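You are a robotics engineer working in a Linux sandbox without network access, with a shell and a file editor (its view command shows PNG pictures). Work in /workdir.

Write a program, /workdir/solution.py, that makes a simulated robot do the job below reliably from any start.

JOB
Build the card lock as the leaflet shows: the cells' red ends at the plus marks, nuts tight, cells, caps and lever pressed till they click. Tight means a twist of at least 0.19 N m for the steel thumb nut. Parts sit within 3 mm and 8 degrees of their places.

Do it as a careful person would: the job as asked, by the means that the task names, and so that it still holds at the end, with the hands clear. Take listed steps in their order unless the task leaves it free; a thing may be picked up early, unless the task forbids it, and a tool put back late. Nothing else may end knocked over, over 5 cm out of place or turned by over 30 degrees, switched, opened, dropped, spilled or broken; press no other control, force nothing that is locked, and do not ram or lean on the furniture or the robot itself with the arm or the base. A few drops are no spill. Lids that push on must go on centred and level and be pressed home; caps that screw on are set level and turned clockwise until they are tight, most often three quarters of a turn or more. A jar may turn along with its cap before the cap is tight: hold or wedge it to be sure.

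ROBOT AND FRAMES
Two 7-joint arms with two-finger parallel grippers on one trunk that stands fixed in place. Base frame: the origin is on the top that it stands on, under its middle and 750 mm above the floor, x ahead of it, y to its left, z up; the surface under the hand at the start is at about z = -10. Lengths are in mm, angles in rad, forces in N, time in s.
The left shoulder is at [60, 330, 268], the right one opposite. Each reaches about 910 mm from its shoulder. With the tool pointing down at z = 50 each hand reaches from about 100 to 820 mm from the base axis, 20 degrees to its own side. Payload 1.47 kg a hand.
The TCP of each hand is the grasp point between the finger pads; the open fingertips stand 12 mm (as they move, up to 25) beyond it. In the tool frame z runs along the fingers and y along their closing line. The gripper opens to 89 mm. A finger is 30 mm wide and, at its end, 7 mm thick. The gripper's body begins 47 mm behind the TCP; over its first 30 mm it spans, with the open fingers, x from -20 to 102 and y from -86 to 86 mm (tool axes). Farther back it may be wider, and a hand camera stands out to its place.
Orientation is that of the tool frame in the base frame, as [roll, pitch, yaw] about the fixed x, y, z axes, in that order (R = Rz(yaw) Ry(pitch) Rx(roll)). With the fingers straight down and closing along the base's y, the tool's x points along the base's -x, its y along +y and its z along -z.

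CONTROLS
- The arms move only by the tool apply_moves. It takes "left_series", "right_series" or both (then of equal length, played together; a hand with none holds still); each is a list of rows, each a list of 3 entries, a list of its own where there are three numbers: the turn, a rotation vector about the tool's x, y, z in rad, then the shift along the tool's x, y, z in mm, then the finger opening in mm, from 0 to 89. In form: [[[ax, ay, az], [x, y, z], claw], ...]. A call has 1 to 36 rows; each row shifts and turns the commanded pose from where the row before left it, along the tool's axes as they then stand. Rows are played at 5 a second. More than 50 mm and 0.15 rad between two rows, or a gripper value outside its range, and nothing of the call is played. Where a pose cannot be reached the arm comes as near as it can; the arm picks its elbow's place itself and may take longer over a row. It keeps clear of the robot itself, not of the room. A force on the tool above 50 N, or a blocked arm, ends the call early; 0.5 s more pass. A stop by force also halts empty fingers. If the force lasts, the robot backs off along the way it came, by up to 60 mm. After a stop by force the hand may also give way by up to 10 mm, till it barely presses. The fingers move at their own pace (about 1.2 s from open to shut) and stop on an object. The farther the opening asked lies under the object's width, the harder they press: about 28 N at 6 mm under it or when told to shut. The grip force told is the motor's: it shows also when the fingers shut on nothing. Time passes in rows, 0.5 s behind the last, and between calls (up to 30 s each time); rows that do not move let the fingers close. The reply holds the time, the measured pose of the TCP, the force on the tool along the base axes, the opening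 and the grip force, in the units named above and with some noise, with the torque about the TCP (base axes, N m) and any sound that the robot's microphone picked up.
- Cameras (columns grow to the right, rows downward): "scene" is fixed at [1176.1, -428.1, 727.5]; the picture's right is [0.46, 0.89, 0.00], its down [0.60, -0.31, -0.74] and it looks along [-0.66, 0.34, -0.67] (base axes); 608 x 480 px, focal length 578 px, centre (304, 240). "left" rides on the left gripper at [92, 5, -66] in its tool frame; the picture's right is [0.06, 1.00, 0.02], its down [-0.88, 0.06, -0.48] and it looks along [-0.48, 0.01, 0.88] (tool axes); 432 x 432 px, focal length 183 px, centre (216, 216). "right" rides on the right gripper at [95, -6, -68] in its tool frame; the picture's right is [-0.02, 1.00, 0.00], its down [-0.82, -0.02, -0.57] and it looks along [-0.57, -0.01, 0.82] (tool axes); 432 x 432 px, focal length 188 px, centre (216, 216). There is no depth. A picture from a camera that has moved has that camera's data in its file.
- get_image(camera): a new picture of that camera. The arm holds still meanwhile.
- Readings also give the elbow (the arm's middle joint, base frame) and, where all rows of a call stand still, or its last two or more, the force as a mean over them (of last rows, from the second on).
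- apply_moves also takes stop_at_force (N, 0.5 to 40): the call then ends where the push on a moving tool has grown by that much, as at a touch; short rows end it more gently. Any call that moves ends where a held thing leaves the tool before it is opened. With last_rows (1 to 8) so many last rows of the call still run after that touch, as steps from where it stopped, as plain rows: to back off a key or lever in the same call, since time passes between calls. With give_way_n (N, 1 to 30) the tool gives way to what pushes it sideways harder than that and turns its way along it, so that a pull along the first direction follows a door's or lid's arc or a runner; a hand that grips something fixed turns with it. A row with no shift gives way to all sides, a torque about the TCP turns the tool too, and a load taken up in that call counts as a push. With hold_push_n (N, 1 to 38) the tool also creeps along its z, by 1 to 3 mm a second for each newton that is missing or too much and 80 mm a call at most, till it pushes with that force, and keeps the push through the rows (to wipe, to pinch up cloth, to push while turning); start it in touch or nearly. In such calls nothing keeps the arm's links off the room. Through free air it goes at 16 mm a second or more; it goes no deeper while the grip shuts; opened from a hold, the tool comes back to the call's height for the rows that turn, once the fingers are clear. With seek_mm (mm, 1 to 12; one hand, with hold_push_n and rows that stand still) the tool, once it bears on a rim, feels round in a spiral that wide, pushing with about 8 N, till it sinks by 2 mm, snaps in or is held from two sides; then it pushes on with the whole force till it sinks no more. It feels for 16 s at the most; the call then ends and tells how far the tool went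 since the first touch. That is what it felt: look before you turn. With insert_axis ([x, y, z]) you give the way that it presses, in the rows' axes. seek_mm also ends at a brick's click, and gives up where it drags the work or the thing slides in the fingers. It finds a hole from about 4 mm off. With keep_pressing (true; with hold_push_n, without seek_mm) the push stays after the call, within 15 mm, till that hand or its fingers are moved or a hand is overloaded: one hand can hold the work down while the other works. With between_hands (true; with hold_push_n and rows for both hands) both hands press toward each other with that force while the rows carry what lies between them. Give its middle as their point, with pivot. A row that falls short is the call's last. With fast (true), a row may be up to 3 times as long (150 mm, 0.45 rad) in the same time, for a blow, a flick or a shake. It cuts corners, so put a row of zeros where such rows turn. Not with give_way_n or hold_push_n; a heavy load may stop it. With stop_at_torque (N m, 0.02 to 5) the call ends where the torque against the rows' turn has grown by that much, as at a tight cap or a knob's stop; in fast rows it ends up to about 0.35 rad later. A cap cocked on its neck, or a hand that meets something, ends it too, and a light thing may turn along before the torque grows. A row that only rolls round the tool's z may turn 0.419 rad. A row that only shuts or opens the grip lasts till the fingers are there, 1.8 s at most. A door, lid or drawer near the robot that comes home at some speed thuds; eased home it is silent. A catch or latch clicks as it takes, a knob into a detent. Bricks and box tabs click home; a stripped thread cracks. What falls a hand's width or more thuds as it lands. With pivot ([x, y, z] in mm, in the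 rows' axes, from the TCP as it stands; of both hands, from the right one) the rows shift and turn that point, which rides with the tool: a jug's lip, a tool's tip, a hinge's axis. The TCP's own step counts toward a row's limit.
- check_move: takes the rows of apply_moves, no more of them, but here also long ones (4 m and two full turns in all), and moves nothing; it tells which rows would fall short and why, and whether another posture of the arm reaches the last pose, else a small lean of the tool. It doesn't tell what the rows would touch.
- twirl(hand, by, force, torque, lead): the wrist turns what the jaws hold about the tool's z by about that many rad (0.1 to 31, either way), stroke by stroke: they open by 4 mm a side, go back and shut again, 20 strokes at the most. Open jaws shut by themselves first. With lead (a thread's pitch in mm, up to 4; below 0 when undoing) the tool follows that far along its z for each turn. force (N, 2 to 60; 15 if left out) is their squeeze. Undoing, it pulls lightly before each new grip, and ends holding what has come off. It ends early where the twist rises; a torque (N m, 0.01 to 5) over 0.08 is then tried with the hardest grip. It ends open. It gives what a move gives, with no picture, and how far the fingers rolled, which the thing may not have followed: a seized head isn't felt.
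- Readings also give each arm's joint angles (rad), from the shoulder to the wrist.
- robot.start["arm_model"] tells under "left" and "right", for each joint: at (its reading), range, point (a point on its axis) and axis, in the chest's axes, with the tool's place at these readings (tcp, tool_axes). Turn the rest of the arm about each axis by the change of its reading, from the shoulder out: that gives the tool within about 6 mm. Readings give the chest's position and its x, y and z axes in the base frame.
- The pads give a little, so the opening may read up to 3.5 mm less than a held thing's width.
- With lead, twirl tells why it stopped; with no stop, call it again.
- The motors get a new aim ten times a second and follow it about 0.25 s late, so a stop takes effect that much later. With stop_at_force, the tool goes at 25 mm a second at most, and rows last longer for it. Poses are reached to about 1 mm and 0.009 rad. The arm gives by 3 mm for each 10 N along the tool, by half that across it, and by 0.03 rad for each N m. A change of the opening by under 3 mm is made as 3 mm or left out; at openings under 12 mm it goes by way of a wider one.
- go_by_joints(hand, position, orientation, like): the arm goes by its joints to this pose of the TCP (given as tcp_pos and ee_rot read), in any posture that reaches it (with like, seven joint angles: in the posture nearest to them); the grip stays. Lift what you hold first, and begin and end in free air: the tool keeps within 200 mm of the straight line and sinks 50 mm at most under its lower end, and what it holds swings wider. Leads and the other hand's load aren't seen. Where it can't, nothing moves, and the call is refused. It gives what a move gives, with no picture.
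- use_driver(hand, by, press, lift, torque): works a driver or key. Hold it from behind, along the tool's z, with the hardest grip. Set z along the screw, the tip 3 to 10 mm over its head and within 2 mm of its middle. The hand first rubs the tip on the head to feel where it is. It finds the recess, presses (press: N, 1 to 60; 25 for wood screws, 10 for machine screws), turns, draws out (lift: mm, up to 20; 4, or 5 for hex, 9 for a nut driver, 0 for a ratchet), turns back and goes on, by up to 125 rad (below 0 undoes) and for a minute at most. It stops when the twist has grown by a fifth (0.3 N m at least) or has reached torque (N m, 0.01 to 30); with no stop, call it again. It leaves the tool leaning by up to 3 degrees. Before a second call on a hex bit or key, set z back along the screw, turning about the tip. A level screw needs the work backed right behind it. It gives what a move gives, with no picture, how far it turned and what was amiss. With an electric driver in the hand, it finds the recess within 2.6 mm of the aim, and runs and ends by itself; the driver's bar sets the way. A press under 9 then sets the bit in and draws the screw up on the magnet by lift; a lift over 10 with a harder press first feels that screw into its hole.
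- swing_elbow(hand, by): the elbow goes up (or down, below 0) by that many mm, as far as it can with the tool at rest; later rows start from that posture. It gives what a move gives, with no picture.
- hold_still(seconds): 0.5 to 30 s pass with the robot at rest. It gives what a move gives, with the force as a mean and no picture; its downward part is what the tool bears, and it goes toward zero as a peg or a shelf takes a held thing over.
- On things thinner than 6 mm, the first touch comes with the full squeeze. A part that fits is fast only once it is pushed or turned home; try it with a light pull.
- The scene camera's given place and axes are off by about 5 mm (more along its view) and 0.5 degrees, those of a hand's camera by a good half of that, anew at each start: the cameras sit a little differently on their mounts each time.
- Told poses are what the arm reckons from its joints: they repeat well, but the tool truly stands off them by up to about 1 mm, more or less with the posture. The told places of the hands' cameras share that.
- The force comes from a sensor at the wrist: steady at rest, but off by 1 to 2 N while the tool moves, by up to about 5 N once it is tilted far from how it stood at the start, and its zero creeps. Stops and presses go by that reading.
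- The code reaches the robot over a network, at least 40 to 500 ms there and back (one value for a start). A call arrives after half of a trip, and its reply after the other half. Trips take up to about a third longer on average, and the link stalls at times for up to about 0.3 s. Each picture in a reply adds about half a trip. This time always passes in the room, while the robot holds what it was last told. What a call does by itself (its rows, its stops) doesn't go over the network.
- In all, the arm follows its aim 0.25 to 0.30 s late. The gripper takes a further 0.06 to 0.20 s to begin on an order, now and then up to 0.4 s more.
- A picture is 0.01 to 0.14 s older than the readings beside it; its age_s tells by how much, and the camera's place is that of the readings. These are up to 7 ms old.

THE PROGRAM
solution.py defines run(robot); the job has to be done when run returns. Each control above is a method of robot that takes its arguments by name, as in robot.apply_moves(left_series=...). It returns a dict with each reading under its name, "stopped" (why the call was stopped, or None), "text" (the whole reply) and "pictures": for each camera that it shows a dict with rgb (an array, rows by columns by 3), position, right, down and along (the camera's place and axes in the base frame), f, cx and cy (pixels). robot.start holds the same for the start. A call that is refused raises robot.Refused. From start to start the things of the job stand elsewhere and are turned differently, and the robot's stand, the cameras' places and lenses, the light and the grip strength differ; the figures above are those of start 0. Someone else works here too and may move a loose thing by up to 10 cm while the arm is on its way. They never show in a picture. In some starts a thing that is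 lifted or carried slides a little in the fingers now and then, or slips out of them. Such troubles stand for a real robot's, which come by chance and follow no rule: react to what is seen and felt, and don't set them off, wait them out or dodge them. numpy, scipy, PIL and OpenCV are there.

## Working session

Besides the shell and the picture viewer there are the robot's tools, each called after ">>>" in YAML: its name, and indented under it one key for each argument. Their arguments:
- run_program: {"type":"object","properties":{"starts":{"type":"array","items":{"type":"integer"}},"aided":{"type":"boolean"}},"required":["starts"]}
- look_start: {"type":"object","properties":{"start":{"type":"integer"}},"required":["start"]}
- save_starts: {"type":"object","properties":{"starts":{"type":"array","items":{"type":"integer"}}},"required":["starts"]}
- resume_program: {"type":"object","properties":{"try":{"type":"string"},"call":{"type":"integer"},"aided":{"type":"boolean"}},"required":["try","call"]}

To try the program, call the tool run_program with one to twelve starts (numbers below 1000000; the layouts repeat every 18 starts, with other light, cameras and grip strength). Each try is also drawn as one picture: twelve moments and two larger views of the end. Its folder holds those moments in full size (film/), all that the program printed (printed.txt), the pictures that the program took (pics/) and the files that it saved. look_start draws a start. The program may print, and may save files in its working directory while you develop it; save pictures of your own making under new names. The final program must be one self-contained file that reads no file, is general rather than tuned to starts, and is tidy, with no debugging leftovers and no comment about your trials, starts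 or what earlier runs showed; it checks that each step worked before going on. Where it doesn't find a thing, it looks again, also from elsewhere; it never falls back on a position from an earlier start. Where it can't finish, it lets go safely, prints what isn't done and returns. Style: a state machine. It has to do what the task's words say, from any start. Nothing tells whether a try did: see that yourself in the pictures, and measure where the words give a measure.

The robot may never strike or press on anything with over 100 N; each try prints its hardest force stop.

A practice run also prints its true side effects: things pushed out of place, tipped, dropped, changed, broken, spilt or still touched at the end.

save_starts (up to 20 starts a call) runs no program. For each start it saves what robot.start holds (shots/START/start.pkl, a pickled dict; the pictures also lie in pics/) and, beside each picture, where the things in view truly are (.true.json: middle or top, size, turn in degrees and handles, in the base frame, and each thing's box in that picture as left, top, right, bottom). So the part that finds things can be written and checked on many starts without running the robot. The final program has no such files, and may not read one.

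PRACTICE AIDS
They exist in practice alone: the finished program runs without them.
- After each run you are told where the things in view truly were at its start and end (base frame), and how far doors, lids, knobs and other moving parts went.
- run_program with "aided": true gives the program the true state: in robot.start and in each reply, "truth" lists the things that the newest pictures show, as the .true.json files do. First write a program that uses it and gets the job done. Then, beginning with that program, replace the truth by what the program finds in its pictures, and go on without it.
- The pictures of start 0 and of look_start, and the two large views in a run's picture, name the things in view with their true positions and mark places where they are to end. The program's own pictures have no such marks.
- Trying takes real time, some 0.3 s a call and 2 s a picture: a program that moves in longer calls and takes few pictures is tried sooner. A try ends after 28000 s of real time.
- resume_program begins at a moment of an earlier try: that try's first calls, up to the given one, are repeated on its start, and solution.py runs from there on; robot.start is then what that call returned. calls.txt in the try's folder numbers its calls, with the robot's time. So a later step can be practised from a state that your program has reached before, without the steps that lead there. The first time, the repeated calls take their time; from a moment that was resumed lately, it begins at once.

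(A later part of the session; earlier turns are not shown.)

```bash
cd /workdir && cat src/h_job.py
```

```text
# ---------------------------------------------------------------------------
# The job
# ---------------------------------------------------------------------------

USUAL_SCALE = 0.96
MEASURING_POSTURES = ((-0.5, 0.35, 0), (-1.8, 0, 0.4), (-3.1, 0.6, -0.3), (-4.5, 0.3, 0), (-5.7, 0, 0.4))
SEARCH_ORDER = (("cover", "circuit", "cassette", "cap", "cell", "motor", "lens"), ("lever", "nut", "spindle"))
MOST_SETBACKS, MOST_STATES, MOST_HOPS, MOST_STROKES = 8, 100, 28, 40
MOST_SLIDE, SHALLOW = 3, 3
STROKE, TIGHT = 1.4, 0.27
PUSHES = (14, 22, 30, 38)

# What a part is taken up for: to be built in, to be perched on its seat for a better grasp, or to be set down.
SEAT, PERCH, STOPOVER = range(3)


def pattern_vote(part, view):
    """Above 0 if the face of a part that a view shows is as plain or as patterned as its pose has it."""
    face, inner, outer, contrast = PATTERNS[part.kind]
    facing = unit(view.eye - part.middle) @ part.pose[:3, 2]
    spots = place(part.pose, [(*spot, part.shape.high[2] * (facing > 0))
                              for spot in lattice(outer, 0.5) if length(spot) >= inner])
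    shades = np.log(sample(view.rgb, view.project(spots)[None]).mean(2) + 20)
    return face * np.sign(facing) * (shades.std() - contrast) * ramp(abs(facing), 0.3, 0.6) * view.shows(spots).all()


def settled(part, views):
    """The part's pose, with what its outline leaves open: a cell's roll, or which way round two faces are."""
    pose = part.pose
    if part.kind == "cell":
        side = unit(np.cross(Z, pose[:3, 0]))
        return frame(pose[:3, 0], side, np.cross(pose[:3, 0], side), pose[:3, 3])
    if part.kind in PATTERNS and sum(pattern_vote(part, view) for view in views) < 0:
        flipped = pose @ shift(2 * part.shape.middle) @ turn(HALF * X)
        return fit(part.shape, flipped, views, slack((0.5, 0.5, 1.5), 0.01, pose))
    return pose


class Hunch:
    """Where a seat may lie, off from where it was seen: shifts along x and y, and turns about z."""

    def __init__(self, span):
        dice = np.random.default_rng(0)
        self.spots = dice.normal(size=(1500, 3)) * (1.5, 1.5, 0.008)
        self.spots[0] = 0
        self.metric = np.array([1, 1, span])
        self.weights = 1 / (1 + (length(self.spots[:, :2]) / 0.8) ** 2)
        self.fits = np.array([self.near(spot) for spot in self.spots])

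    def near(self, spot):
        return np.exp(-(length((self.spots - spot) * self.metric) / 0.7) ** 4)

    def best_after_miss(self, spot):
        self.weights *= 1 - 0.85 * self.near(spot)
        return self.spots[np.argmax(self.fits @ self.weights)]


class Job:
    """A state machine: each state is a method that returns the next one."""

    def __init__(self, robot):
        self.rig = Rig(robot)
        self.views = [arm.view(robot.start) for arm in self.rig.arms]
        self.bench = self.pilot = self.part = self.grasp = self.twist = None
        self.suspects = []
        self.errand = SEAT
        self.calibrated = self.tight = False
        self.tally = collections.defaultdict(collections.Counter)

    def run(self, state=None):
        state = state or self.find_chassis
        while self.steps and self.tally[self.step]["states"] < MOST_STATES and self.setbacks <= MOST_SETBACKS:
            self.tally[self.step]["states"] += 1
            enter(self, state)
            try:
                state = state()
            except (Setback, self.rig.robot.Refused) as setback:
                print(f"Setback: {setback}.")
                self.tally[self.step]["setbacks"] += 1
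                state = self.recover
        self.withdraw()

    # ----- What the states share

    @property
    def steps(self):
        return [step for step in LEAFLET if not (self.bench and step in self.bench.built)]

    @property
    def step(self):
        return self.steps[0]

    @property
    def setbacks(self):
        return self.tally[self.step]["setbacks"]

    @property
    def arm(self):
        return self.grasp.arm

    @property
    def fast(self):
        return {None: True, "click": self.rig.clicks > 0, "thread": self.tight}[self.step.fastening]

    def seats(self):
        return [self.bench.seat(self.step) @ twin for twin in twins(self.step.kind)]

    @property
    def seat_middle(self):
        return place(self.bench.seat(self.step), self.bench.shapes[self.step.kind].middle)

    def at_seat(self, part):
        off = (part.pose - self.bench.seat(self.step))[:3, 3]
        return part.kind == self.step.kind and length(off[:2]) < 10 and abs(off[2]) < self.step.rim + 3

    @property
    def goal(self):
        """The seat, turned as the grasp was chosen for."""
        return self.bench.seat(self.step) @ self.twist

    def follow_lock(self, views):
        if not self.bench.track(views):
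            raise Setback("the lock is not where it was")

    # ----- Finding the things

    def set_up(self, pose, scale):
        columns = [arm.chain.shoulder[:2] for arm in self.rig.arms] + [(0, 0)]
        self.bench = Bench(pose, scale, columns)
        self.pilot = Pilot(self.rig, self.bench)

    def overview(self, height):
        """Views that show each spot of the board, and of the table about it, twice from near by."""
        bench, views = self.bench, []
        middle = place(bench.pose, -70 * Y)
        spots = place(bench.pose, [(x, y, 15) for n, x in enumerate(range(-385, 386, 110))
                                   for y in range(-290, 151, 110)[::SIGNS[(n + self.setbacks) % 2]]])
        for arm in sorted(self.rig.arms, key=lambda arm: arm.parked):
            nearer = length(spots - arm.chain.shoulder) <= length(spots - self.rig.other(arm).chain.shoulder)
            for spot in spots[nearer & (spots[:, 0] > NEAREST_X + 40)]:
                if sum(length(view.eye - spot) < 1.45 * height for view in nearest_views(views, spot, (), 2)) < 2:
                    tries = (self.pilot.watch([arm], spot + inward * unit(middle - spot), Z, height, 0.35)
                             for inward in (40, 100, 160))
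                    views += itertools.islice(filter(None, tries), 1)
        return views

    def find_chassis(self):
        if self.setbacks:
            height = 400 - 20 * self.setbacks
            tries = (self.pilot.watch([arm], np.array([x, share * arm.chain.shoulder[1], 0]), Z, height)
                     for arm in self.rig.arms for x, share in ((300, 0.2), (300, 0.8), (450, 0.8), (450, 0.2)))
            self.views = list(filter(None, tries)) or self.views
        plan = Plan(self.views, (450, 0), 450, Relief(2.0), [])
        pose = next(plan.sightings(Shape(SOLIDS["chassis"], USUAL_SCALE), RESTS["chassis"][0]), None)
        if pose is None:
            raise Setback("no chassis is seen")
        self.set_up(pose, USUAL_SCALE)
        return self.measure_chassis

    def measure_chassis(self):
        """Looks at the chassis in many postures, which also tells how the cameras and joints stand off."""
        shape, pose, views = self.bench.lock.shape, self.bench.pose, []
        middle = place(pose, PLATE_TOP * Z)
        for arm in self.rig.arms:
            heading = np.arctan2(*(middle - arm.chain.shoulder)[1::-1])
            for yaw, slant, lean in MEASURING_POSTURES:
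                eye = middle + 200 * bearing(heading + yaw + np.pi, slant)
                attitude = turn((heading + yaw) * Z) @ DOWNWARD @ turn(lean * Y)
                if self.pilot.travel(arm, shift(eye) @ attitude @ shift(-arm.camera.mount[:3, 3])):
                    views.append(arm.look())
        for doubt in (slack((5, 5, 6), (1e-4, 1e-4, 0.03)), slack(2, (1e-4, 1e-4, 0.01))):
            pose = anneal(shape, pose, views[::2], doubt)
        if len(views) < 4:
            raise Setback("the hands do not get over the chassis")
        self.set_up(*calibrate(pose, USUAL_SCALE, views))
        shape, scale = self.bench.lock.shape, self.bench.scale
        pose = max((self.bench.pose @ turn(yaw * Z) for yaw in fan(2)), key=lambda pose: rate(shape, pose, views).edges)
        log("chassis", pose[:3, 3], scale, len(views), rate(shape, pose, views), rate(shape, pose @ turn(HALF * Z), views))
        if rate(shape, pose, views).edges < LIKELY:
            raise Setback("the chassis is not where it seemed to be")
        self.set_up(pose, scale)
        self.views = views + self.overview(190)
        self.set_up(*calibrate(pose, scale, self.views))
        self.bench.read_plus_marks(views)
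        log("chassis", self.bench.pose[:3, 3], self.bench.scale, rate(self.bench.lock.shape, self.bench.pose, views), *[arm.camera.offsets * 1000 for arm in self.rig.arms])
        self.calibrated = True
        return self.take_stock

    def survey(self):
        bench = self.bench
        self.views = self.overview((160, 190, 140)[self.setbacks % 3])
        if not (bench.track(nearest_views(self.views, bench.lock.middle, (), 5)) or bench.refind(self.views)):
            raise Setback("the lock is not seen")
        bench.drop_strays(nearest_views(self.views, bench.lock.middle, (), 5))
        return self.take_stock

    def take_stock(self):
        """Finds the loose parts in the views, first where they were before. What is doubtful is kept as a suspect."""
        bench = self.bench
        before, bench.parts, self.part = bench.parts, [], None
        self.suspects = list(before)
        for kinds in SEARCH_ORDER:
            plan = bench.plan(self.views)
            for kind in kinds:
                hints = [part.pose for part in before if part.kind == kind]
                self.enlist(bench.refined(kind, self.views, hints), CERTAIN)
                if self.missing(kind):
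                    most = 4 + self.missing(kind) + 2 * self.setbacks * (kind == self.step.kind)
                    self.enlist(bench.search(kind, plan, most, hints), LIKELY)
        return self.search_further if self.setbacks else self.locate

    def search_further(self):
        """Seeks the next part where it is easily missed: on other things, askew in its seat or on a like ground."""
        bench, kind = self.bench, self.step.kind
        self.suspects += bench.search(kind, bench.plan(self.views, on_top=True), 6)
        self.suspects.append(bench.caught(self.step, nearest_views(self.views, self.seat_middle, (), 4)))
        if bench.shapes[kind].radius < BULKY and all(part.rating.merit < PLAIN for part in self.guesses(LIKELY)):
            self.suspects += bench.comb(kind, bench.plan(self.views))
        return self.locate

    def missing(self, kind):
        return sum(step.kind == kind for step in self.steps) - sum(part.kind == kind for part in self.bench.parts)

    def enlist(self, parts, least):
        for part in parts:
            if self.missing(part.kind) and part.rating.merit > least and self.bench.vacant(part.shape, part.pose):
                self.bench.parts.append(part)
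                note(self, "found", part)
            else:
                self.suspects.append(part)

    def guesses(self, least):
        """What may be the next part, the likeliest first."""
        guesses = self.bench.parts + [part for part in self.suspects if (
            part.rating.fit > LIKELY if self.at_seat(part)
            else part.rating.merit > least and self.bench.vacant(part.shape, part.pose))]
        return sorted((part for part in guesses if part.kind == self.step.kind), reverse=True,
                      key=lambda part: (part is self.part, self.at_seat(part), part.rating.merit))

    def locate(self):
        """Takes a close look at what is most likely the next part, and a second one unless it shows plainly."""
        bench, kind, guesses = self.bench, self.step.kind, self.guesses(FAINT)
        if not guesses:
            raise Setback(f"no {kind} is seen")
        guess = guesses[0]
        bench.lose(guess)
        views = self.pilot.circle(self.pilot.nearest_arms(guess.middle), guess.middle, 120 + 0.7 * guess.shape.radius,
                                  bench.screens())
        self.suspects = [part for part in self.suspects if part.kind != kind or length(part.middle - guess.middle) > 20]
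        for part, sureness in self.findings(guess, views):
            note(self, f"close {round(100 * sureness)}", part)
            moved = length(part.middle - guess.middle)
            if sureness > CERTAIN:
                confirmed = moved < 30 and (guess is self.part or part.rating.merit > PLAIN)
                bench.find(part)
                self.part, part.pose = part, settled(part, views)
                return self.judge if confirmed else self.locate
            if moved > 40 and sureness > LIKELY:
                self.suspects.append(part)
        if self.guesses(max(FAINT, LIKELY - 0.03 * self.setbacks)):
            return self.locate
        raise Setback(f"the {kind} is not where it was seen")

    def findings(self, guess, views):
        """What close views show in the seat, near a guess, farther off and on other things, and how sure each is."""
        bench, lenience = self.bench, 0.03 + 0.02 * min(self.setbacks, 2)
        if bench.gap_to_lock(guess) < 25:
            self.follow_lock(views)
        if self.at_seat(guess):
            part = bench.caught(self.step, views)
            yield part, part.rating.fit + 0.04
        for reach, on_top in ((20, False), (130, False), (80, True)):
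            plan = bench.plan(views, guess.middle, guess.shape.radius + reach, on_top)
            for part in bench.search(guess.kind, plan, 3, [guess.pose])[:1]:
                unusual = on_top or bench.gap_to_lock(part) < 15
                yield part, part.rating.merit + lenience + 0.08 * bench.in_holder(part) - 0.03 * unusual

    def judge(self):
        """Goes on by how the part lies to its seat."""
        part, step = self.part, self.step
        off = inverse(max(self.seats(), key=lambda seat: seat[:3, 0] @ part.pose[:3, 0])) @ part.pose
        askew = leaning(off) if TWINS[step.kind] > 4 else length(rotvec(off))
        if length(off[:3, 3]) < 25: log("SEAT", part.kind, off[:3, 3], askew * 57.3, part.rating, self.fast)
        if self.fast and max(length(off[:3, 3]) / 2.7, askew / 0.13) < (2 if step.fastening else 1):
            self.bench.build_in(part, step)
            self.rig.clicks, self.tight = 0, False
            return self.locate
        if not (self.fast or step.topples) and length(off[:2, 3]) < 3 and off[2, 3] < step.rim - 1 and askew < 0.2:
            return self.fasten
        return self.choose_grasp

    # ----- Taking a part up

    def lying(self, tips):
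        """Poses in which the part, tipped in any of some ways, touches the board on a free spot."""
        part, relief = self.part, self.bench.relief(but=self.part)
        spots, room = self.bench.free_spots(part)
        stretch = np.max([np.abs(length((spots - arm.chain.shoulder)[:, :2]) - 460) for arm in self.rig.arms], axis=0)
        spot = spots[np.argmax(np.minimum(room, part.shape.radius + 40) - 0.15 * stretch)]
        poses = (shift(spot) @ turn(yaw * Z) @ turn(tip) @ shift(-part.shape.middle) for tip in tips for yaw in fan(12))
< truncated lines 302-328 >
...ats(), step.short, 0.05 if step.topples else MOST_TILT)
        yield SEAT, seats
        if step.topples:
            for yaws in ((0, 1, -1), (2, -2, 3, -3), range(12)):
                seats = planner.target([self.bench.seat(step) @ turn(yaw * WHOLE / 12 * Z) for yaw in yaws], step.snug)
                yield PERCH, seats
        yield from ((STOPOVER, planner.target(poses, 2)) for poses in self.stopovers(planner, seats) if poses)

    def choose_grasp(self):
        part = self.part
        planner = GraspPlanner(self.pilot, part, self.setbacks)
        source = planner.source(part.pose)
        for errand, target in self.errands(planner):
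            for grasp in itertools.islice(planner.grasps(source, target, exact=errand != STOPOVER), 12):
                tool = grasp.start @ grasp.tool
                log("grasp", errand, grasp.arm.side, f"{grasp.cost:.2f} tilt {tilt(tool):.2f}/{tilt(grasp.goal @ grasp.tool):.2f}", place(grasp.tool, fingertip(grasp.width) * Z), round(grasp.width), round(grasp.opening - grasp.width), round(grasp.release - grasp.width))
                if clearance(planner.relief, tool @ shift(-40 * Z), grasp.arm.width) < 0:
                    grasp.arm.grip(grasp.opening)
                if (self.pilot.travel(grasp.arm, tool @ shift(-40 * Z)) and grasp.arm.reaches(tool)
                        and grasp.arm.has_room_at(grasp.goal @ grasp.tool)):
                    self.grasp, self.errand, part.pose = grasp, errand, grasp.start
                    self.twist = turn(rotvec(inverse(self.bench.seat(self.step)) @ grasp.goal))
                    return self.pick
        raise Setback(f"there is no grasp on the {part.kind}")

    def pick(self):
        arm, part, grasp = self.arm, self.part, self.grasp
        screens = self.bench.screens(but=part)
        view = arm.look()
        part.pose = fit(part.shape, part.pose, [view], slack((0.4, 0.4, 0.15), 0.003), screens=screens)
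        log("pregrasp", (part.pose - grasp.start)[:3, 3], rate(part.shape, part.pose, [view], screens))
        if rate(part.shape, part.pose, [view], screens).edges < LIKELY:
            return self.locate
        arm.grip(grasp.opening)
        left = arm.feel((part.pose @ grasp.tool - arm.aim)[:3, 3], 5, step=3)
        if left > 3:
            raise Setback(f"the fingers met something on their way to the {part.kind}")
        arm.grip(0)
        log("left", left, "width", arm.width - grasp.width, arm.reading("grip_force"), arm.reading("ft_force"))
        if not -4.5 < arm.width - grasp.width < 3:
            raise Setback(f"the fingers missed the {part.kind}")
        miss = inverse(arm.pose) @ part.pose @ grasp.tool
        grasp.tool = grasp.tool @ inverse(shift(miss[:3, 3] * (1, 0, 1)) @ turn(rotvec(miss) * Y))
        arm.load, arm.hold = part, inverse(grasp.tool)
        self.rig.clicks, self.tight = 0, False
        if self.step.topples and self.errand == SEAT and self.at_seat(part) and arm.reaches(self.goal @ grasp.tool):
            return self.straighten
        if arm.feel(20 * Z, 12, step=5) > 5:
            arm.load = None
            raise Setback(f"the {part.kind} does not come up")
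        self.check_hold()
        return self.set_down if self.errand == STOPOVER else self.carry

    def holds(self):
        """Whether the part is still between the fingers. If not, it is to be sought below the hand."""
        arm = self.arm
        if arm.load:
            arm.load.pose = arm.pose @ arm.hold
            if arm.width < self.grasp.width - 5:
                fall = self.bench.relief(but=arm.load).headroom(place(arm.load.pose, arm.load.shape.hull), 0)
                arm.load.pose = shift(-fall * Z) @ arm.load.pose
                arm.load = None
        return bool(arm.load)

    def check_hold(self):
        """Looks how the part sits in the hand, where it may have slid, and gives the view."""
        arm, part = self.arm, self.part
        if not self.holds():
            raise Setback(f"the {part.kind} has left the hand")
        view = arm.look()
        kept = fit(part.shape, view.tool @ inverse(self.grasp.tool), [view], slack(0.4, 0.01, view.tool))
        sag = 0.12 if self.step.topples else 0.015
        slide = slack(0.25, (0.01, sag, 0.01), view.tool) + slack((0, 0, 3), 0)
        slid = fit(part.shape, anneal(part.shape, shift(-2 * Z) @ kept, [view], slide), [view], slide / 9)
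        merits = [rate(part.shape, pose, [view]).edges for pose in (kept, slid)]
        pixels = [view.project(place(pose, part.shape.edges)) for pose in (kept, slid)]
        part.pose = kept
        if merits[1] > merits[0] + 0.12 and length(pixels[1] - pixels[0]).mean() > 1.5:
            part.pose, self.grasp.tool = slid, inverse(slid) @ view.tool
        held(self, view, kept, slid, merits)
        arm.hold = inverse(view.tool) @ part.pose
        return view

    # ----- Bringing it to its place

    def body_at(self, goal):
        """Points on the load and the fingers when the load has a pose."""
        fingers = place(inverse(self.arm.hold), hand_points(round(self.arm.width))[0])
        return place(goal, np.vstack([self.part.shape.hull, fingers]))

    def hover(self, goal):
        height = 15 - self.bench.skyline(but=self.part).headroom(self.body_at(goal), BERTH)
        if not self.pilot.travel(self.arm, shift(height * Z) @ goal @ inverse(self.arm.hold)):
            raise Setback(f"there is no way for the {self.part.kind}")

    def let_go(self):
        arm = self.arm
        self.part.pose = arm.pose @ arm.hold
        arm.grip(self.grasp.release)
        arm.load = None
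        arm.follow(shift(1.5 * Z) @ arm.aim, shift(1.5 * Z) @ arm.aim @ shift(-35 * Z), step=9)

    def set_down(self):
        arm, goal = self.arm, self.grasp.goal
        self.hover(goal)
        self.check_hold()
        arm.feel((goal @ inverse(arm.hold) - arm.aim)[:3, 3] - 2 * Z, 3, step=2)
        self.let_go()
        return self.locate

    def carry(self):
        """Brings the load over its seat. The cover would hide the lock there, so it first stops beside it."""
        if self.part.kind == "cover":
            self.hover(self.goal @ shift(-100 * Y))
            self.follow_lock([self.check_hold()])
        goal = self.goal
        self.hover(goal)
        self.follow_lock([self.check_hold()])
        return self.insert if length((self.goal - goal)[:3, 3]) < 5 else self.carry

    def land(self, spot, level):
        """Lowers the load from a level above its seat, but off by a spot; tells how it then stands off the seat."""
        arm, goal = self.arm, self.goal
        home = shift(*spot[:2], 0) @ swing(goal, spot[2] * Z) @ inverse(arm.hold)
        start = shift(level * Z) @ home
        arm.follow(raised(arm.aim, start[2, 3]), start, step=6)
        arm.feel(-(level + 7) * Z, 3, lean=True)
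        if not self.holds():
            raise Setback(f"the {self.part.kind} has left the hand")
        off = (self.part.pose - goal)[:3, 3]
        log("land", spot * (1, 1, 57.3), "->", off, rotvec(self.part.pose @ inverse(goal)) * 57.3, arm.reading("ft_force"))
        return np.r_[off[:2], rotvec(self.part.pose @ inverse(goal))[2]], off[2]

    def insert(self):
        """Feels for the seat. A load that has slid down in the fingers meets the rim higher up than is known."""
        arm, step = self.arm, self.step
        level = 3 - self.bench.relief(but=self.part).headroom(self.body_at(self.goal), 3)
        arm.follow(shift((level + 2) * Z) @ self.goal @ inverse(arm.hold), step=10)
        self.follow_lock([self.check_hold()])
        rim, depth, held_as = step.rim * self.bench.scale, step.rim - step.snug, self.grasp.tool
        if depth < SHALLOW:
            rim = self.land(-6 * self.bench.lock.pose[:3, 0], level)[1]
        hunch, aim, bias, misses = Hunch(self.part.shape.high[0]), ORIGIN, ORIGIN, {}
        for hop in range(MOST_HOPS):
            spot, height = self.land(aim - bias, level)
            if height < rim - 0.45 * depth:
                return self.push_home if step.topples and self.errand == SEAT else self.release
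            if hop % 6 == 1 and self.check_hold() and self.grasp.tool is not held_as:
                return self.insert
            if depth < SHALLOW:
                rim += min(height - rim, 0.5) / 3
            else:
                rim = np.clip(height - 0.25 * depth, rim, step.rim + MOST_SLIDE)
            misses[height], level, bias = spot, max(height, rim) + 3, bias + 0.4 * (spot - aim)
            aim = misses.pop(min(misses)) if min(misses) < rim - 0.45 * depth else hunch.best_after_miss(spot)
        raise Setback(f"the {step.kind} does not go into its seat")

    def straighten(self):
        """Sets a part right that is perched on its seat, without taking it off."""
        self.arm.follow(shift(5 * Z) @ self.goal @ inverse(self.arm.hold), step=2)
        self.follow_lock([self.check_hold()])
        return self.push_home if self.land(ORIGIN, 5)[1] < self.step.rim / 2 else self.carry

    def release(self):
        self.let_go()
        return self.locate if self.errand == PERCH else self.fasten

    # ----- Making it fast

    def fasten(self):
        return self.inspect if self.fast else {"click": self.press, "thread": self.tighten}[self.step.fastening]

    def stand_over(self, homes, height):
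        """Brings the hand to above the first of some poses that it can, and gives that pose."""
        for home in sorted(homes, key=lambda home: rows_needed(self.arm.aim, home)):
            if self.pilot.travel(self.arm, shift(height * Z) @ home):
                return home
        raise Setback(f"the hand does not get over the {self.step.kind}")

    def push_till_click(self):
        for push in PUSHES:
            if not self.fast:
                self.arm.play(self.arm.still(10), hold_push_n=push)
                log("push", push, (self.arm.pose - self.arm.aim)[:3, 3], rotvec(self.arm.pose @ inverse(self.arm.aim)) * 57.3, self.arm.reading("ft_force"), heard(self))
        if self.fast:
            self.part.pose = self.goal

    def push_home(self):
        """Pushes the load home while the fingers still keep it straight."""
        arm = self.arm
        self.push_till_click()
        arm.grip(self.grasp.release)
        arm.load = None
        arm.back_off(40)
        return self.fasten

    def press(self):
        """Presses the part home with the shut fingers."""
        arm, step = self.arm, self.step
        top = self.bench.seat(step) @ shift((self.part.shape.high[2] + fingertip(0)) * Z)
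        home = self.stand_over([top @ turn(yaw * Z) @ DOWNWARD for yaw in fan(4)], step.rim + 12)
        arm.grip(0)
        arm.feel((home - arm.aim)[:3, 3] - 4 * Z, 3, step=2)
        log("touch", (arm.pose - home)[:3, 3], arm.reading("ft_force"))
        self.push_till_click()
        arm.back_off()
        return self.inspect

    def tighten(self):
        arm, width = self.arm, 2 * self.part.shape.high[0]
        hub = self.bench.seat(self.step) @ shift((5.5 + fingertip(width)) * Z)
        homes = [hub @ turn(yaw * Z) @ DOWNWARD @ turn(-STROKE / 2 * Z) for yaw in fan(2)]
        home = self.stand_over([home for home in homes if self.pilot.may_roll(arm, home, STROKE)], 26)
        arm.grip(width + 8)
        if arm.feel((home - arm.aim)[:3, 3], 4, step=2.5) > 3:
            raise Setback("the fingers do not get round the nut")
        for _ in range(MOST_STROKES):
            stopped = self.rig.call("twirl", hand=arm.side, by=STROKE, torque=TIGHT, lead=1.0)["stopped"]
            log("twirl", (arm.pose - home)[:3, 3], rotvec(inverse(home) @ arm.pose), arm.width - width, heard(self) if stopped else "")
            arm.aim, arm.opening = arm.pose, width + 8
            if stopped:
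                self.tight = "torque asked for" in stopped
                break
            arm.roll_to(home)
        arm.back_off()
        self.part.pose = self.goal if self.fast else self.part.pose
        return self.inspect

    def inspect(self):
        """Looks at the part where the hand has left it, and at those built in before."""
        bench, part = self.bench, self.part
        views = self.pilot.circle([self.arm], part.middle, 120 + 0.7 * part.shape.radius, count=2)
        left = inverse(bench.lock.pose) @ part.pose
        self.follow_lock(views)
        screens = bench.screens(but=part)
        part.pose = fit(part.shape, bench.lock.pose @ left, views, slack(1.5, 1.5 / part.shape.radius), screens=screens)
        part.rating = rate(part.shape, part.pose, views, screens)
        note(self, "seat0", part)
        caught = bench.caught(self.step, views, but=part)
        if caught.rating.fit > part.rating.fit + 0.06:
            part.pose, part.rating = caught.pose, caught.rating
            note(self, "seat1", part)
        if part.rating.fit < LIKELY + 0.03:
            return self.locate
        part.pose = settled(part, () if self.fast else views)
        state = self.judge()
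        if part not in bench.parts:
            bench.drop_strays(views)
        return state

    # ----- When something has gone wrong, and the end

    def recover(self):
        """Frees the hands, so that the bench can be looked over anew."""
        if self.grasp and self.holds():
            return self.put_aside
        for arm in (arm for arm in self.rig.arms if not arm.parked):
            arm.grip(max(arm.opening, arm.width + 6))
            arm.back_off()
        if not self.calibrated:
            return self.find_chassis
        if self.part in self.bench.parts:
            self.bench.shun(self.part)
            return self.locate if self.setbacks % 2 else self.survey
        return self.survey

    def put_aside(self):
        arm, grasp, relief = self.arm, self.grasp, self.bench.relief(but=self.part)
        poses = [*self.lying([tip for tip, _ in RESTS[self.part.kind][:2]]), grasp.start]
        for pose in sorted(poses, key=lambda pose: clearance(relief, pose @ inverse(arm.hold), grasp.release) < -2):
            tool = pose @ inverse(arm.hold)
            if tilt(tool) < MOST_TILT and self.pilot.travel(arm, shift(45 * Z) @ tool):
                grasp.goal = pose
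                self.set_down()
                return self.survey
        raise Setback(f"there is no place for the {self.part.kind}")

    def withdraw(self):
        """Lowers what is still held onto what lies below it, takes the hands aside and tells how things stand."""
        for arm in sorted(self.rig.arms, key=lambda arm: arm.parked) if self.pilot else ():
            with contextlib.suppress(Setback, self.rig.robot.Refused):
                if arm.load:
                    arm.feel(-arm.aim[2, 3] * Z, 3, step=4)
                    self.let_go()
                self.pilot.park(arm)
        print(f"Not done: {', '.join(step.kind for step in self.steps)}." if self.steps else "The lock is built.")


def run(robot):
    Job(robot).run()
```

```bash
cd /workdir && cat src/g_pilot.py
```

```text
# ---------------------------------------------------------------------------
# Ways among the things
# ---------------------------------------------------------------------------

CEILING = 420
WRIST = -247 * Z
HOUSING_ASIDE, HOUSING_RADIUS = 100, 65
ATTITUDES = [turn(yaw * Z) @ DOWNWARD @ turn(lean)
             for yaw in fan(12) for lean in np.c_[lattice(0.6, 0.3), np.zeros(21)]]


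def surface(low, high, step):
    lines = [np.linspace(a, b, int((b - a) / step) + 2) for a, b in zip(low, high)]
    points = np.stack(np.meshgrid(*lines), -1).reshape(-1, 3)
    return points[((points == low) | (points == high)).any(1)]


@functools.lru_cache
def hand_points(opening):
    """Points on the fingers' ends, and on the rest of the hand."""
    boxes = hand_boxes(opening)
    ends = boxes[:, 1, 2] > -20 + fingertip(opening)
    return (np.vstack([surface(*corner, 3.5) for corner in boxes[ends]]),
            np.vstack([surface(*corner, 11) for corner in boxes[~ends]]))


def body_points(arm):
    """Points on an arm's hand and its load."""
    hand = np.vstack(hand_points(round(arm.width)))[::2]
    return np.vstack([hand, place(arm.hold, thinned(arm.load.shape.hull, 400))]) if arm.load else hand


def clearance(relief, tool, opening, margin=1):
    """How far the hand could sink before it touches anything."""
    fingers, rest = hand_points(round(opening))
    return min(relief.headroom(place(tool, fingers), margin), relief.headroom(place(tool, rest), 8) - 5)


def tilt(tool):
    return np.pi - leaning(tool)


def raised(pose, level):
    return shift(max(0.0, level - pose[2, 3]) * Z) @ pose


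def bearing(azimuth, slant):
    return np.array([np.cos(azimuth) * np.sin(slant), np.sin(azimuth) * np.sin(slant), np.cos(slant)])


class Pilot:
    """Takes the hands from place to place, one at a time, while the other waits aside."""

    def __init__(self, rig, bench):
        self.rig, self.bench = rig, bench

    def nearest_arms(self, point):
        return sorted(self.rig.arms, key=lambda arm: length(arm.chain.shoulder - point) + 100 * arm.parked)

    def may_reach(self, arm, tool):
        """Whether the wrist would be neither too far off nor too near a shoulder."""
        wrist = place(tool, WRIST)
        return (length(wrist - arm.chain.shoulder) < 730
                and all(length((wrist - each.chain.shoulder)[:2]) > 195 for each in self.rig.arms))

    def posture(self, arm, tool, margin=0):
        """The joint angles for a pose, or None. The housings beside elbow and wrist have to clear the leaflet."""
        angles = arm.chain.solve(tool) if self.may_reach(arm, tool) else None
        if angles is None:
            return None
        _, points, axes = arm.chain.forward(angles)
        housings = place(inverse(self.bench.leaflet.pose), (points + HOUSING_ASIDE * axes)[[3, 5]])
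        return angles if self.bench.leaflet.shape.gap(housings).min() > HOUSING_RADIUS + margin else None

    def may_roll(self, arm, tool, roll):
        """Whether the wrist can roll so far from a pose in one go."""
        ends = [self.posture(arm, tool @ turn(share * roll * Z)) for share in (-0.2, 1.2)]
        return all(angles is not None for angles in ends) and np.abs(ends[1] - ends[0]).max() < np.pi

    def courses(self, arm, goal):
        """Ways from the hand to a goal that heed the joints but not the things: with the wrist going straight,
        as the joints would swing, and by way of a spot where there is room to turn."""
        first = arm.chain.solve(arm.aim, 0)
        sweep = arm.chain.sweep(arm.reading("joint angles") if first is None else first, arm.chain.solve(goal))
        sweep = [arm.aim, *sweep[1:-1], goal]
        start, end = place(arm.aim, WRIST), place(goal, WRIST)
        roomy = np.array([360, arm.chain.shoulder[1] / 3, (start[2] + end[2]) / 2])

        def strung(tools, a, b):
            return [shift(spot - place(tool, WRIST)) @ tool for tool, spot in zip(tools, np.linspace(a, b, len(tools)))]

        def slide(tool, a, b):
            return strung([tool] * (int(length(b - a) / ROW_SHIFT) + 2), a, b)

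        yield strung(sweep, start, end)
        yield sweep
        yield slide(arm.aim, start, roomy) + strung(sweep[1:-1], roomy, roomy) + slide(goal, roomy, end)

    def routes(self, arm, goal):
        """The courses, each raised to an arch on which the hand and its load pass over all things."""
        relief, body = self.bench.skyline(but=arm.load), body_points(arm)
        for course in self.courses(arm, goal):
            needs = [tool[2, 3] + max(0, 12 - relief.headroom(place(tool, body), BERTH)) for tool in course]
            needs = ndimage.maximum_filter1d(needs, 3)
            levels = np.minimum(np.maximum.accumulate(needs), np.maximum.accumulate(needs[::-1])[::-1])
            if levels.max() < CEILING:
                yield [raised(tool, level) for tool, level in zip(course, levels)]
            else: log("course blocked", np.flatnonzero(needs > CEILING), len(needs))

    def cross(self, arm, goal):
        """Goes up, across and down to a pose; tells whether there was a way."""
        for way in self.routes(arm, goal):
            if arm.reaches(*way, goal):
                arm.parked = False
                for leg, step in ((way[:1], 30), (way[1:], 20 if arm.load else ROW_SHIFT), ([goal], 12)):
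                    if rows_needed(arm.aim, leg[-1]) > 0.04:
                        arm.follow(*leg, step=step)
                        arm.raise_elbow()
                drift(arm)
                return True
        return False

    def get_clear(self, arm):
        """Where the robot itself keeps a hand from rising straight, it rises on a slant; tells whether it did."""
        if arm.reaches(shift(100 * Z) @ arm.aim):
            return False
        relief, body = self.bench.relief(but=arm.load), body_points(arm)
        roomy = np.array([360, arm.chain.shoulder[1] / 3, 400]) - arm.aim[:3, 3]
        righting = arc(-arm.aim[:3, 2], unit(roomy))
        for aside, share, yaw in itertools.product((0, 70), (1, 0.5, 0), fan(8)):
            way = [shift(n * (100 * Z + aside * bearing(yaw, QUARTER))) @ swing(arm.aim, n * share * righting)
                   for n in np.linspace(0, 1, 9)]
            rooms = [relief.headroom(place(tool, body), 4) for tool in way]
            if (aside or not yaw) and min(rooms[1:]) > min(rooms[0], 8) and arm.reaches(*way[1:]):
                arm.follow(*way[1:])
                return True
        return False

    def travel(self, arm, goal):
        """Crosses to a pose, if need be after getting clear or untwisting the arm; tells whether there was a way."""
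        if self.posture(arm, goal) is None:
            return False
        self.park(self.rig.other(arm))
        if self.cross(arm, goal) or self.get_clear(arm) and self.cross(arm, goal):
            return True
        if not arm.twisted:
            return False
        self.park(arm)
        return self.cross(arm, goal)

    def park(self, arm):
        """Takes a hand aside, where its arm has room to untwist."""
        if not arm.parked:
            side = np.sign(arm.chain.shoulder[1])
            rest = shift(arm.chain.shoulder + (190, side * 250, 60)) @ turn((np.pi + 0.9 * side) * Z) @ DOWNWARD
            if not (self.cross(arm, rest) or self.get_clear(arm) and self.cross(arm, rest)):
                arm.follow(raised(arm.aim, 200))
            if arm.twisted or rows_needed(arm.aim, rest) > 1:
                arm.jump(rest, arm.chain.solve(rest))
            arm.parked = True

    def watch(self, arms, target, direction, distance, aslant=0.6):
        """A view of a point from a direction, looking at most so much aslant, or None if no hand gets there."""
        relief = self.bench.skyline(floor=UNSEEN_HEIGHT - 10)
        body = np.vstack(hand_points(WIDE_OPEN))
        for farther, arm in itertools.product((0, 30, 70), arms):
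            eye, mount = target + (distance + farther) * direction, arm.camera.mount
            options = []
            for attitude in ATTITUDES:
                tool = shift(eye) @ attitude @ shift(-mount[:3, 3])
                seen = place(inverse(tool @ mount), target)
                off_centre = length(seen[:2] / max(seen[2], 1) + (0, 0.25))
                if off_centre < aslant and relief.headroom(place(tool, body), BERTH) > 14:
                    options.append((off_centre + tilt(tool) + 0.4 * length(rotvec(inverse(arm.aim) @ tool)), tool))
            options = (tool for _, tool in sorted(options, key=lambda option: option[0]))
            for tool in itertools.islice((tool for tool in options if self.posture(arm, tool, 25) is not None), 3):
                if self.travel(arm, tool):
                    arm.grip(WIDE_OPEN)
                    return arm.look()
        return None

    def circle(self, arms, target, distance, screens=(), count=3):
        """Views of a point from several sides."""
        heading = np.arctan2(arms[0].aim[1, 0], arms[0].aim[0, 0])
        views = []
        for azimuth, slant in ((1.7, 0.5), (-1.7, 0.5), (0, 0.6), (3.1, 0.4), (0.9, 0.6), (-0.9, 0.6), (0, 0)):
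            direction = bearing(heading + azimuth, slant)
            ray = np.array([target + 8 * Z, target + distance * direction])
            rays = [(shape, place(inverse(pose), ray)) for shape, pose in screens]
            if len(views) < count and not any(shape.hides(ray[:1], ray[1])[0] for shape, ray in rays):
                views += filter(None, [self.watch(arms, target, direction, distance)])
        return views


# ---------------------------------------------------------------------------
# Grasps
# ---------------------------------------------------------------------------

MOST_TILT = 1.42
DEPTHS = np.arange(-6, 8.1, 0.5)


@dataclass
class Grasp:
    """A way to take a part from a start to a goal, with the tool's pose on it and the jaws' openings."""
    cost: float
    arm: Arm
    tool: np.ndarray
    width: float
    opening: float
    release: float
    start: np.ndarray
    goal: np.ndarray


def twins(kind):
    return [turn(yaw * Z) for yaw in fan(TWINS[kind])]


@dataclass(eq=False)
class Pinch:
    """The jaws' frame on a part, its width there, and for each depth of the fingertips the cost of
    how little they hold. A makeshift, askew or at a spare place, leaves it open just how the part is held."""
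    jaws: np.ndarray
    width: float
    costs: np.ndarray
    makeshift: bool

    def tool(self, depth):
        return self.jaws @ shift((depth - fingertip(self.width)) * Z)


@functools.lru_cache
def pinches(kind, shape):
    places = [(*each, False) for each in PINCHES[kind]] + [(*each, True) for each in SPARE_PINCHES.get(kind, ())]
    found = []
    for (pose, size, spare), flip, pitch in itertools.product(places, fan(2 if TWINS[kind] == 1 else 1), fan(40)):
        pose, size = shift((shape.scale - 1) * pose[:3, 3]) @ pose, np.multiply(size, shape.scale)
        jaws = pose @ turn(flip * Z) @ turn(pitch * Y)
        hull, contacts = place(inverse(jaws), shape.hull), place(inverse(jaws) @ pose, surface(-size / 2, size / 2, 2))
        proud = hull[np.abs(hull[:, 1]) > size[1] / 2 + 1]
        for aside in (0, 5, -5, 9, -9):
            bites, fouls = (np.minimum(15 - np.abs(each[:, :1] - aside), DEPTHS - each[:, 2:]).max(0, initial=-9)
                            for each in (contacts, proud))
            costs = np.where((bites > 2.4) & (fouls < -1.5), 3 / np.clip(bites, 1, 14) + abs(aside) / 15, np.inf)
            if costs.min() < np.inf:
                found += [Pinch(jaws @ shift(aside * X) @ turn(roll * X), size[1], costs + 4 * abs(roll) + 0.7 * spare,
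                                spare or roll != 0)
                          for roll in ((0,) if kind == "lever" else (0, 0.2, -0.2))]
    return found


class Reach:
    """How well the hands can pinch a part at any of some poses.

    Each of the gaps is how much wider the jaws open, the margin that they keep, and a cost.
    """

    def __init__(self, pilot, relief, poses, gaps, most_tilt=MOST_TILT):
        self.pilot, self.relief, self.poses, self.gaps, self.most_tilt = pilot, relief, np.array(poses), gaps, most_tilt
        self.options = functools.cache(self.options)

    def least_tilt(self, pinch):
        return np.arccos(np.clip(-(self.poses[:, 2, :3] @ pinch.jaws[:3, 2]).min(), -1, 1))

    def deepest(self, pose, pinch, gap, margin):
        """The greatest depth of the fingertips at which the hand is clear, open or shut."""
        def blocked(depth):
            tool = pose @ pinch.tool(depth)
            return any(clearance(self.relief, tool, pinch.width + more, margin) < min(margin, 2)
                       for more in (2 * margin, gap))

        depths = DEPTHS[pinch.costs < np.inf]
        if any(map(blocked, (depths[0], -15, -30))):
            return -np.inf
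        return depths[bisect.bisect(depths, False, lo=1, key=blocked) - 1]

    def strain(self, arm, tool):
        """The cost of the posture that an arm needs there and on its way out."""
        cost = 0.0
        for pose in (tool, tool @ shift(-40 * Z), shift(60 * Z) @ tool):
            angles = self.pilot.posture(arm, pose)
            if angles is None:
                return np.inf
            cost = max(cost, 0.2 * (angles[3] - 1.8) ** 2 + ramp(angles[3], 2.6, 2.9) + ramp(abs(angles[6]), 2.6, 3)
                       + ramp(abs(angles[5]), 0.4, 0.1))
        return cost

    def options(self, pinch):
        """For each arm that can, and each depth, the cheapest way as (cost, number of the pose, opening)."""
        best = {}
        for number, pose in enumerate(self.poses):
            tool = pose @ pinch.tool(3)
            arms = [arm for arm in self.pilot.rig.arms
                    if tilt(tool) < self.most_tilt and self.pilot.may_reach(arm, tool)]
            limits = [(self.deepest(pose, pinch, gap, margin), gap, cost) for gap, margin, cost in self.gaps if arms]
            for arm in arms if arms and max(limits)[0] > -np.inf else ():
                strain = self.strain(arm, tool) + 2 * tilt(tool)
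                for limit, gap, cost in limits if strain < np.inf else ():
                    best[arm] = [min(old, (strain + cost, number, pinch.width + gap)) if depth <= limit else old
                                 for depth, old in zip(DEPTHS, best.get(arm, itertools.repeat((np.inf, 0, 0))))]
        return best


class GraspPlanner:
    """Finds grasps with which a hand can take a part and also bring it to one of some poses.

    Its whim is a random cost, so that what has failed is not chosen over and over.
    """

    def __init__(self, pilot, part, whim):
        self.pilot, self.part, self.whim = pilot, part, whim
        self.relief = pilot.bench.relief(but=part)

    def source(self, pose):
        return Reach(self.pilot, self.relief, [pose @ twin for twin in twins(self.part.kind)],
                     ((18, 3, 0), (10, 2, 0.3), (6, 1, 0.9)))

    def target(self, poses, short, most_tilt=MOST_TILT):
        return Reach(self.pilot, self.relief, [shift(short * Z) @ pose for pose in poses],
                     ((8, 2, 0), (4, 2, 0.1), (4, 1, 0.4)), most_tilt)

    def grasps(self, source, target, exact=True):
        """The grasps, the cheapest first."""
        dice, bounds, found = np.random.default_rng(self.whim), [], []
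        for pinch in pinches(self.part.kind, self.part.shape):
            tilts, whim = (source.least_tilt(pinch), target.least_tilt(pinch)), self.whim * dice.random()
            if tilts[0] < source.most_tilt and tilts[1] < target.most_tilt and not (exact and pinch.makeshift):
                bounds.append((2 * tilts[0] + 3 * tilts[1] + pinch.costs.min() + whim, whim, pinch))
        for bound, whim, pinch in sorted(bounds, key=lambda each: each[0]):
            while found and found[0].cost <= bound:
                yield found.pop(0)
            if not all(reach.options(pinch) for reach in sorted((target, source), key=lambda reach: len(reach.poses))):
                continue
            picks, puts = source.options(pinch), target.options(pinch)
            for arm in (arm for arm in picks if arm in puts):
                costs = [bite + pick[0] + 1.5 * put[0] for bite, pick, put in zip(pinch.costs, picks[arm], puts[arm])]
                n = np.argmin(costs)
                if costs[n] < np.inf:
                    (_, start, opening), (_, goal, release) = picks[arm][n], puts[arm][n]
                    grasp = Grasp(costs[n] + whim, arm, pinch.tool(DEPTHS[n]), pinch.width, opening, release,
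                                  source.poses[start], target.poses[goal])
                    bisect.insort(found, grasp, key=lambda each: each.cost)
        yield from found
```

```bash
cd /workdir && cat src/c_kit.py; sed -n 296,332p src/h_job.py; ls runs | tail; df -h /workdir | tail -1
```

```text
# ---------------------------------------------------------------------------
# The kit, at its nominal size
#
# The chassis' frame has its origin under the middle of the wooden base, x toward the lever's
# end and z up. Each part's frame is parallel to it once the part is built in.
# ---------------------------------------------------------------------------

SIGNS = (-1, 1)
BEDS = [(x, y) for x in (-96, -40) for y in (-13.5, 13.5)]
STUDS = (-131, 131)
LENS_X, READER_X, MOTOR_X, SPINDLE_X = -20, 20, 63, 100
HOLDERS = {"spindle": (300, 65, 0), "lever": (210, -135, 0), "lens": (-225, -145, 0)}
TABLE_TOP, PLATE_TOP, BED_TOP, COVER_TOP = -12, 33, 35, 60


def chassis_solids():
    solids = [box((0, 0, 15), (318.5, 88.7, 30), "wood"), box((0, 0, 31.5), (281, 49.5, 3), "steel")]
    for x, y in BEDS:
        solids += [box((x, y, 33.9), (49.7, 8, 1.8), "black"), box((x + 9, y, 34.8), (8.4, 8, 0), "red")]
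        solids += [box((x + 18 * a, y + 9.1 * b, 37.4), (6, 2.8, 8.8), "black") for a in SIGNS for b in SIGNS]
        solids += [box((x + 26.7 * a, y, 38.9), (1.4, 9.8, 11.8), "brass") for a in SIGNS]
    for a in SIGNS:
        solids += [rod((READER_X + 21 * a, -14 * a, 33), Z, 4.3, 4.5, "brass"),
                   rod((READER_X + 21 * a, -14 * a, 37.3), Z, 4.5, 1.9, "brass"),
                   rod((READER_X + 21 * a, 14 * a, 33), Z, 4.3, 4, "brass")]
        for x, inner in ((MOTOR_X, 17.5), (SPINDLE_X, 37.4)):
            solids += [box((x + a * (inner + 1.7) / 2, 0, 35.9), (1.7, 40.8, 5.8), "steel"),
                       box((x, 19.55 * a, 35.9), (inner + 3.4, 1.7, 5.8), "steel")]
    for x in STUDS:
        solids += [rod((x, 0, 33), Z, 23.5, 4.8, "steel"), rod((x, 0, 56.5), Z, 20.5, 2.9, "steel")]
    return solids


def board_solids():
    """The green board that the chassis is fixed on, with its wooden holders."""
    return [box((0, -45.3, -6), (700, 330, 12), "green"), box((310, -135, 13.5), (12.2, 27.6, 27), "wood"),
            rod(HOLDERS["lever"], Z, 14, 5.2, "wood"), rod(HOLDERS["lens"], Z, 4, 12, "wood"),
            *[box((8.2, 0, 7), (4.8, 21.2, 14), "wood").moved(shift(HOLDERS["spindle"]) @ turn(yaw * Z))
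              for yaw in fan(4)],
            *[box((x, y + 9.8 * a, 1), (24, 4, 2), "wood") for x in (-300, -215) for y in (15, 75) for a in SIGNS]]


def rings(level, *paints):
    """Concentric prints on a level face, given from the outside in as (radius, paint)."""
    return [disc((0, 0, level), radius, paint) for radius, paint in paints]


SOLIDS = {
    "board": board_solids(),
    "chassis": chassis_solids(),
    "cell": [rod((-24.1, 0, 0), X, 34.7, 7.3, "blue"), rod((10.6, 0, 0), X, 13.5, 7.3, "red")],
    "circuit": [box((0, 0, 0.75), (54, 42, 1.5), "green"), box((0, 0, 8.75), (23.2, 23.2, 14.5), "black"),
                *rings(16, (10.6, "brass"), (6.8, "black")),
                *[disc((21 * a, -14 * a, 1.5), 2.7, "") for a in SIGNS],
                *[box((20 * a, y * a, 2.4), (8, 4, 1.8), "black") for a in SIGNS for y in (0.5, 7.5, 14.5)]],
    "motor": [box((0, 0, 8), (15.9, 35.7, 16), "orange"), rod((0, -11.25, 16), Y, 22.5, 5.3, "steel")],
    "cassette": [box((0, 0, 8), (35.7, 35.7, 16), "brass"),
                 *rings(16, (16.06, ""), (11.86, "brass"), (9.42, ""), (7.47, "brass"), (4.3, "black"))],
    "spindle": [box((0, 0, 26), (7.8, 7.8, 52), "polished")],
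    "cover": [box((0, 0, 15), (289.4, 58, 30), "bronze"),
              *[disc((x, 0, 30), radius, "black") for x, radius in
                ((STUDS[0], 3.7), (STUDS[1], 3.7), (LENS_X, 4.3), (READER_X, 12.07), (SPINDLE_X, 7.1))]],
    "nut": [rod(ORIGIN, Z, 6, 7, "steel"), rod((0, 0, 6), Z, 9, 12.9, "steel"),
            *rings(0, (3.25, "black")), *rings(15, (3.25, "black"))],
    "cap": [rod(ORIGIN, Z, 3.5, 11.3, "black"), rod((0, 0, 3.5), Z, 8.25, 19.9, "black"),
            rod((0, 0, 11.75), Z, 2.25, 19.9, "black", 18),
            *rings(14, (13.15, "steel"), (11.5, "black"), (9.15, "steel"), (7.5, "black"),
                   (5.13, "steel"), (3.47, "black"))],
    "lens": [rod(ORIGIN, Z, 3.3, 3.7, "lime"), rod((0, 0, 3.3), Z, 8.1, 8, "lime"),
             rod((0, 0, 11.4), Z, 2.6, 8, "lime", 6.1)],
    "lever": [rod(ORIGIN, Z, 45.6, 12, "steel"), rod((0, 0, 35.6), -Y, 107, 9, "steel"), *rings(0, (6, "black"))],
}


# How each thing may lie, the likeliest first: its turn from upright, and after how much of a
# further turn about the vertical it looks the same.
WHOLE, HALF, QUARTER = 2 * np.pi, np.pi, np.pi / 2
RESTS = {
    "chassis": [(ORIGIN, WHOLE)],
    "cell": [(ORIGIN, WHOLE)],
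    "circuit": [(ORIGIN, HALF), (HALF * X, HALF), (2.15 * X, WHOLE), (2.39 * Y, WHOLE)],
    "motor": [(ORIGIN, HALF), (QUARTER * Y, WHOLE), (QUARTER * X, WHOLE), (2.4 * Y, WHOLE)],
    "cassette": [(ORIGIN, QUARTER), (QUARTER * X, WHOLE), (HALF * X, QUARTER)],
    "spindle": [(ORIGIN, QUARTER), (QUARTER * X, HALF)],
    "cover": [(ORIGIN, WHOLE)],
    "nut": [(ORIGIN, 0), (HALF * X, 0), (0.75 * X, WHOLE), (QUARTER * X, WHOLE)],
    "cap": [(ORIGIN, 0), (HALF * X, 0), (QUARTER * X, WHOLE)],
    "lens": [(ORIGIN, 0), (HALF * X, 0), (0.65 * X, WHOLE), (QUARTER * X, WHOLE)],
    "lever": [(QUARTER * Y, WHOLE), (-QUARTER * Y, WHOLE), (ORIGIN, WHOLE), (HALF * Y, WHOLE)],
}


# Parts whose outline is much the same upside down: whether the top (1) or the bottom (-1) has a pattern,
# between which radii it lies, and the contrast that tells it from the plain face.
PATTERNS = {"cassette": (1, 6.5, 14.5, 0.11), "cap": (1, 0, 9, 0.2), "lens": (-1, 0, 3.5, 0.06)}

# How many turns about its own z leave a part as it was.
TWINS = {"cell": 1, "circuit": 2, "motor": 2, "cassette": 4, "spindle": 4, "cover": 1, "nut": 16, "cap": 16,
         "lens": 16, "lever": 1}

# Where a part may be pinched: the pose and size of a box between the pads, which close along its y.
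CROSSWISE = turn(QUARTER * Z)
PINCHES = {
    "cell": [(shift(ORIGIN), (30, 14.6, 0))],
    "circuit": [(shift(10 * Z), (23.2, 23.2, 12)), (shift(10 * Z) @ CROSSWISE, (23.2, 23.2, 12)),
                (shift(0.75 * Z), (54, 42, 0)), (shift(0.75 * Z) @ CROSSWISE, (42, 54, 0))],
    "motor": [(shift(10 * Z), (15.9, 35.7, 12)), (shift(10 * Z) @ CROSSWISE, (35.7, 15.9, 12))],
    "cassette": [(shift(10 * Z), (35.7, 35.7, 12))],
    "spindle": [(shift(40 * Z), (7.8, 7.8, 24))],
    "cover": [(shift(18 * Z), (40, 58, 24))],
    "nut": [(shift(10.5 * Z), (0, 25.8, 9))],
    "cap": [(shift(7.6 * Z), (0, 39.8, 8.2))],
    "lens": [(shift(7.4 * Z), (0, 16, 8.1))],
    "lever": [(shift(30 * Z) @ CROSSWISE, (0, 24, 30)), (shift(11 * Z), (0, 24, 22)),
              *[(shift(0, -32, 35.6) @ turn(roll * Y) @ CROSSWISE, (30, 18, 0))
                for roll in (1.1, -1.1, 1.25, -1.25, 1.4, -1.4, QUARTER)]],
}

# Further such places, which only serve to fetch a part from where it is hard to get at.
SPARE_PINCHES = {"lever": [(shift(0, y, 35.6) @ turn(roll * Y) @ CROSSWISE, (30, 18, 0))
                           for y in (-55, -85) for roll in (0, QUARTER)]}


@dataclass(eq=False)
class Step:
    """A part and its seat, which may be in a host part. A part that topples is held till it is fast.

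    The other lengths are heights above the seat: a part that misses it lands on the rim, one
    that finds it sinks without force till it is snug, and the hand may let go so far short.
    """
    kind: str
    seat: tuple
    rim: float
    snug: float = 0
    short: float = 0
    fastening: str = None
    host: str = None
    topples: bool = False


LEAFLET = [*[Step("cell", (x - 0.7, y, 42.2), rim=9.9, snug=5.7, short=6, fastening="click") for x, y in BEDS],
           Step("circuit", (READER_X, 0, 37.3), rim=4.5),
           Step("motor", (MOTOR_X, 0, PLATE_TOP), rim=5.8),
           Step("cassette", (SPINDLE_X, 0, PLATE_TOP), rim=5.8),
           Step("spindle", (SPINDLE_X, 0, PLATE_TOP), rim=16, host="cassette"),
           Step("cover", (0, 0, 30), rim=8),
           *[Step("nut", (x, 0, COVER_TOP), rim=17, snug=5.5, short=5, fastening="thread") for x in STUDS],
           Step("cap", (READER_X, 0, 57), rim=3, snug=1.5, fastening="click", host="cover"),
           Step("lens", (LENS_X, 0, 57), rim=3, snug=1.5, fastening="click", host="cover"),
           Step("lever", (SPINDLE_X, 0, COVER_TOP), rim=25, snug=4, fastening="click", host="spindle", topples=True)]


        """Poses in which the part, tipped in any of some ways, touches the board on a free spot."""
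        part, relief = self.part, self.bench.relief(but=self.part)
        spots, room = self.bench.free_spots(part)
        stretch = np.max([np.abs(length((spots - arm.chain.shoulder)[:, :2]) - 460) for arm in self.rig.arms], axis=0)
        spot = spots[np.argmax(np.minimum(room, part.shape.radius + 40) - 0.15 * stretch)]
        poses = (shift(spot) @ turn(yaw * Z) @ turn(tip) @ shift(-part.shape.middle) for tip in tips for yaw in fan(12))
        poses = (shift((spot[2] - place(pose, part.shape.hull)[:, 2].min()) * Z) @ pose for pose in poses)
        return [pose for pose in poses if relief.headroom(place(pose, part.shape.hull), 3) > -1]

    def stopovers(self, planner, seats):
        """Sets of poses on a free spot that bring the part nearer to being built in, the best first."""
        part = self.part
        if self.step.topples:
            poses = self.lying((QUARTER * Y, -QUARTER * Y))
            costs = [next((grasp.cost for grasp in planner.grasps(planner.source(pose), seats)), np.inf)
                     for pose in poses]
            log(poses[0][:3, 3] if poses else 0, np.array(costs))
            for more in (0.5, 1.2, 9):
                yield [pose for pose, cost in zip(poses, costs) if cost < min(costs) + more]
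        else:
            yield self.lying([ORIGIN])
            for tip in (0.4, 0.8, 1.15, QUARTER, 1.75):
                if tip < leaning(part.pose) - 0.3:
                    poses = self.lying([tip * sign * axis for sign in SIGNS for axis in (X, Y)])
                    yield [shift(3 * Z) @ pose for pose in poses]
        untipped = self.lying([rotvec(part.pose)])
        yield [pose for pose in untipped if abs(length(rotvec(pose @ inverse(part.pose))) - QUARTER) < 0.6]
        yield untipped

    def errands(self, planner):
        """What the part may be taken up for, each with its target, the best first."""
        step = self.step
        seats = planner.target(self.seats(), step.short, 0.05 if step.topples else MOST_TILT)
        yield SEAT, seats
        if step.topples:
            for yaws in ((0, 1, -1), (2, -2, 3, -3), range(12)):
                seats = planner.target([self.bench.seat(step) @ turn(yaw * WHOLE / 12 * Z) for yaw in yaws], step.snug)
042_start117
043_start117
044_start360000
044_start63
044_start67
044_start69
044_start72
044_start81
044_start85
044_start90
/dev/vda        252G  9.0G   73G  11% /
```

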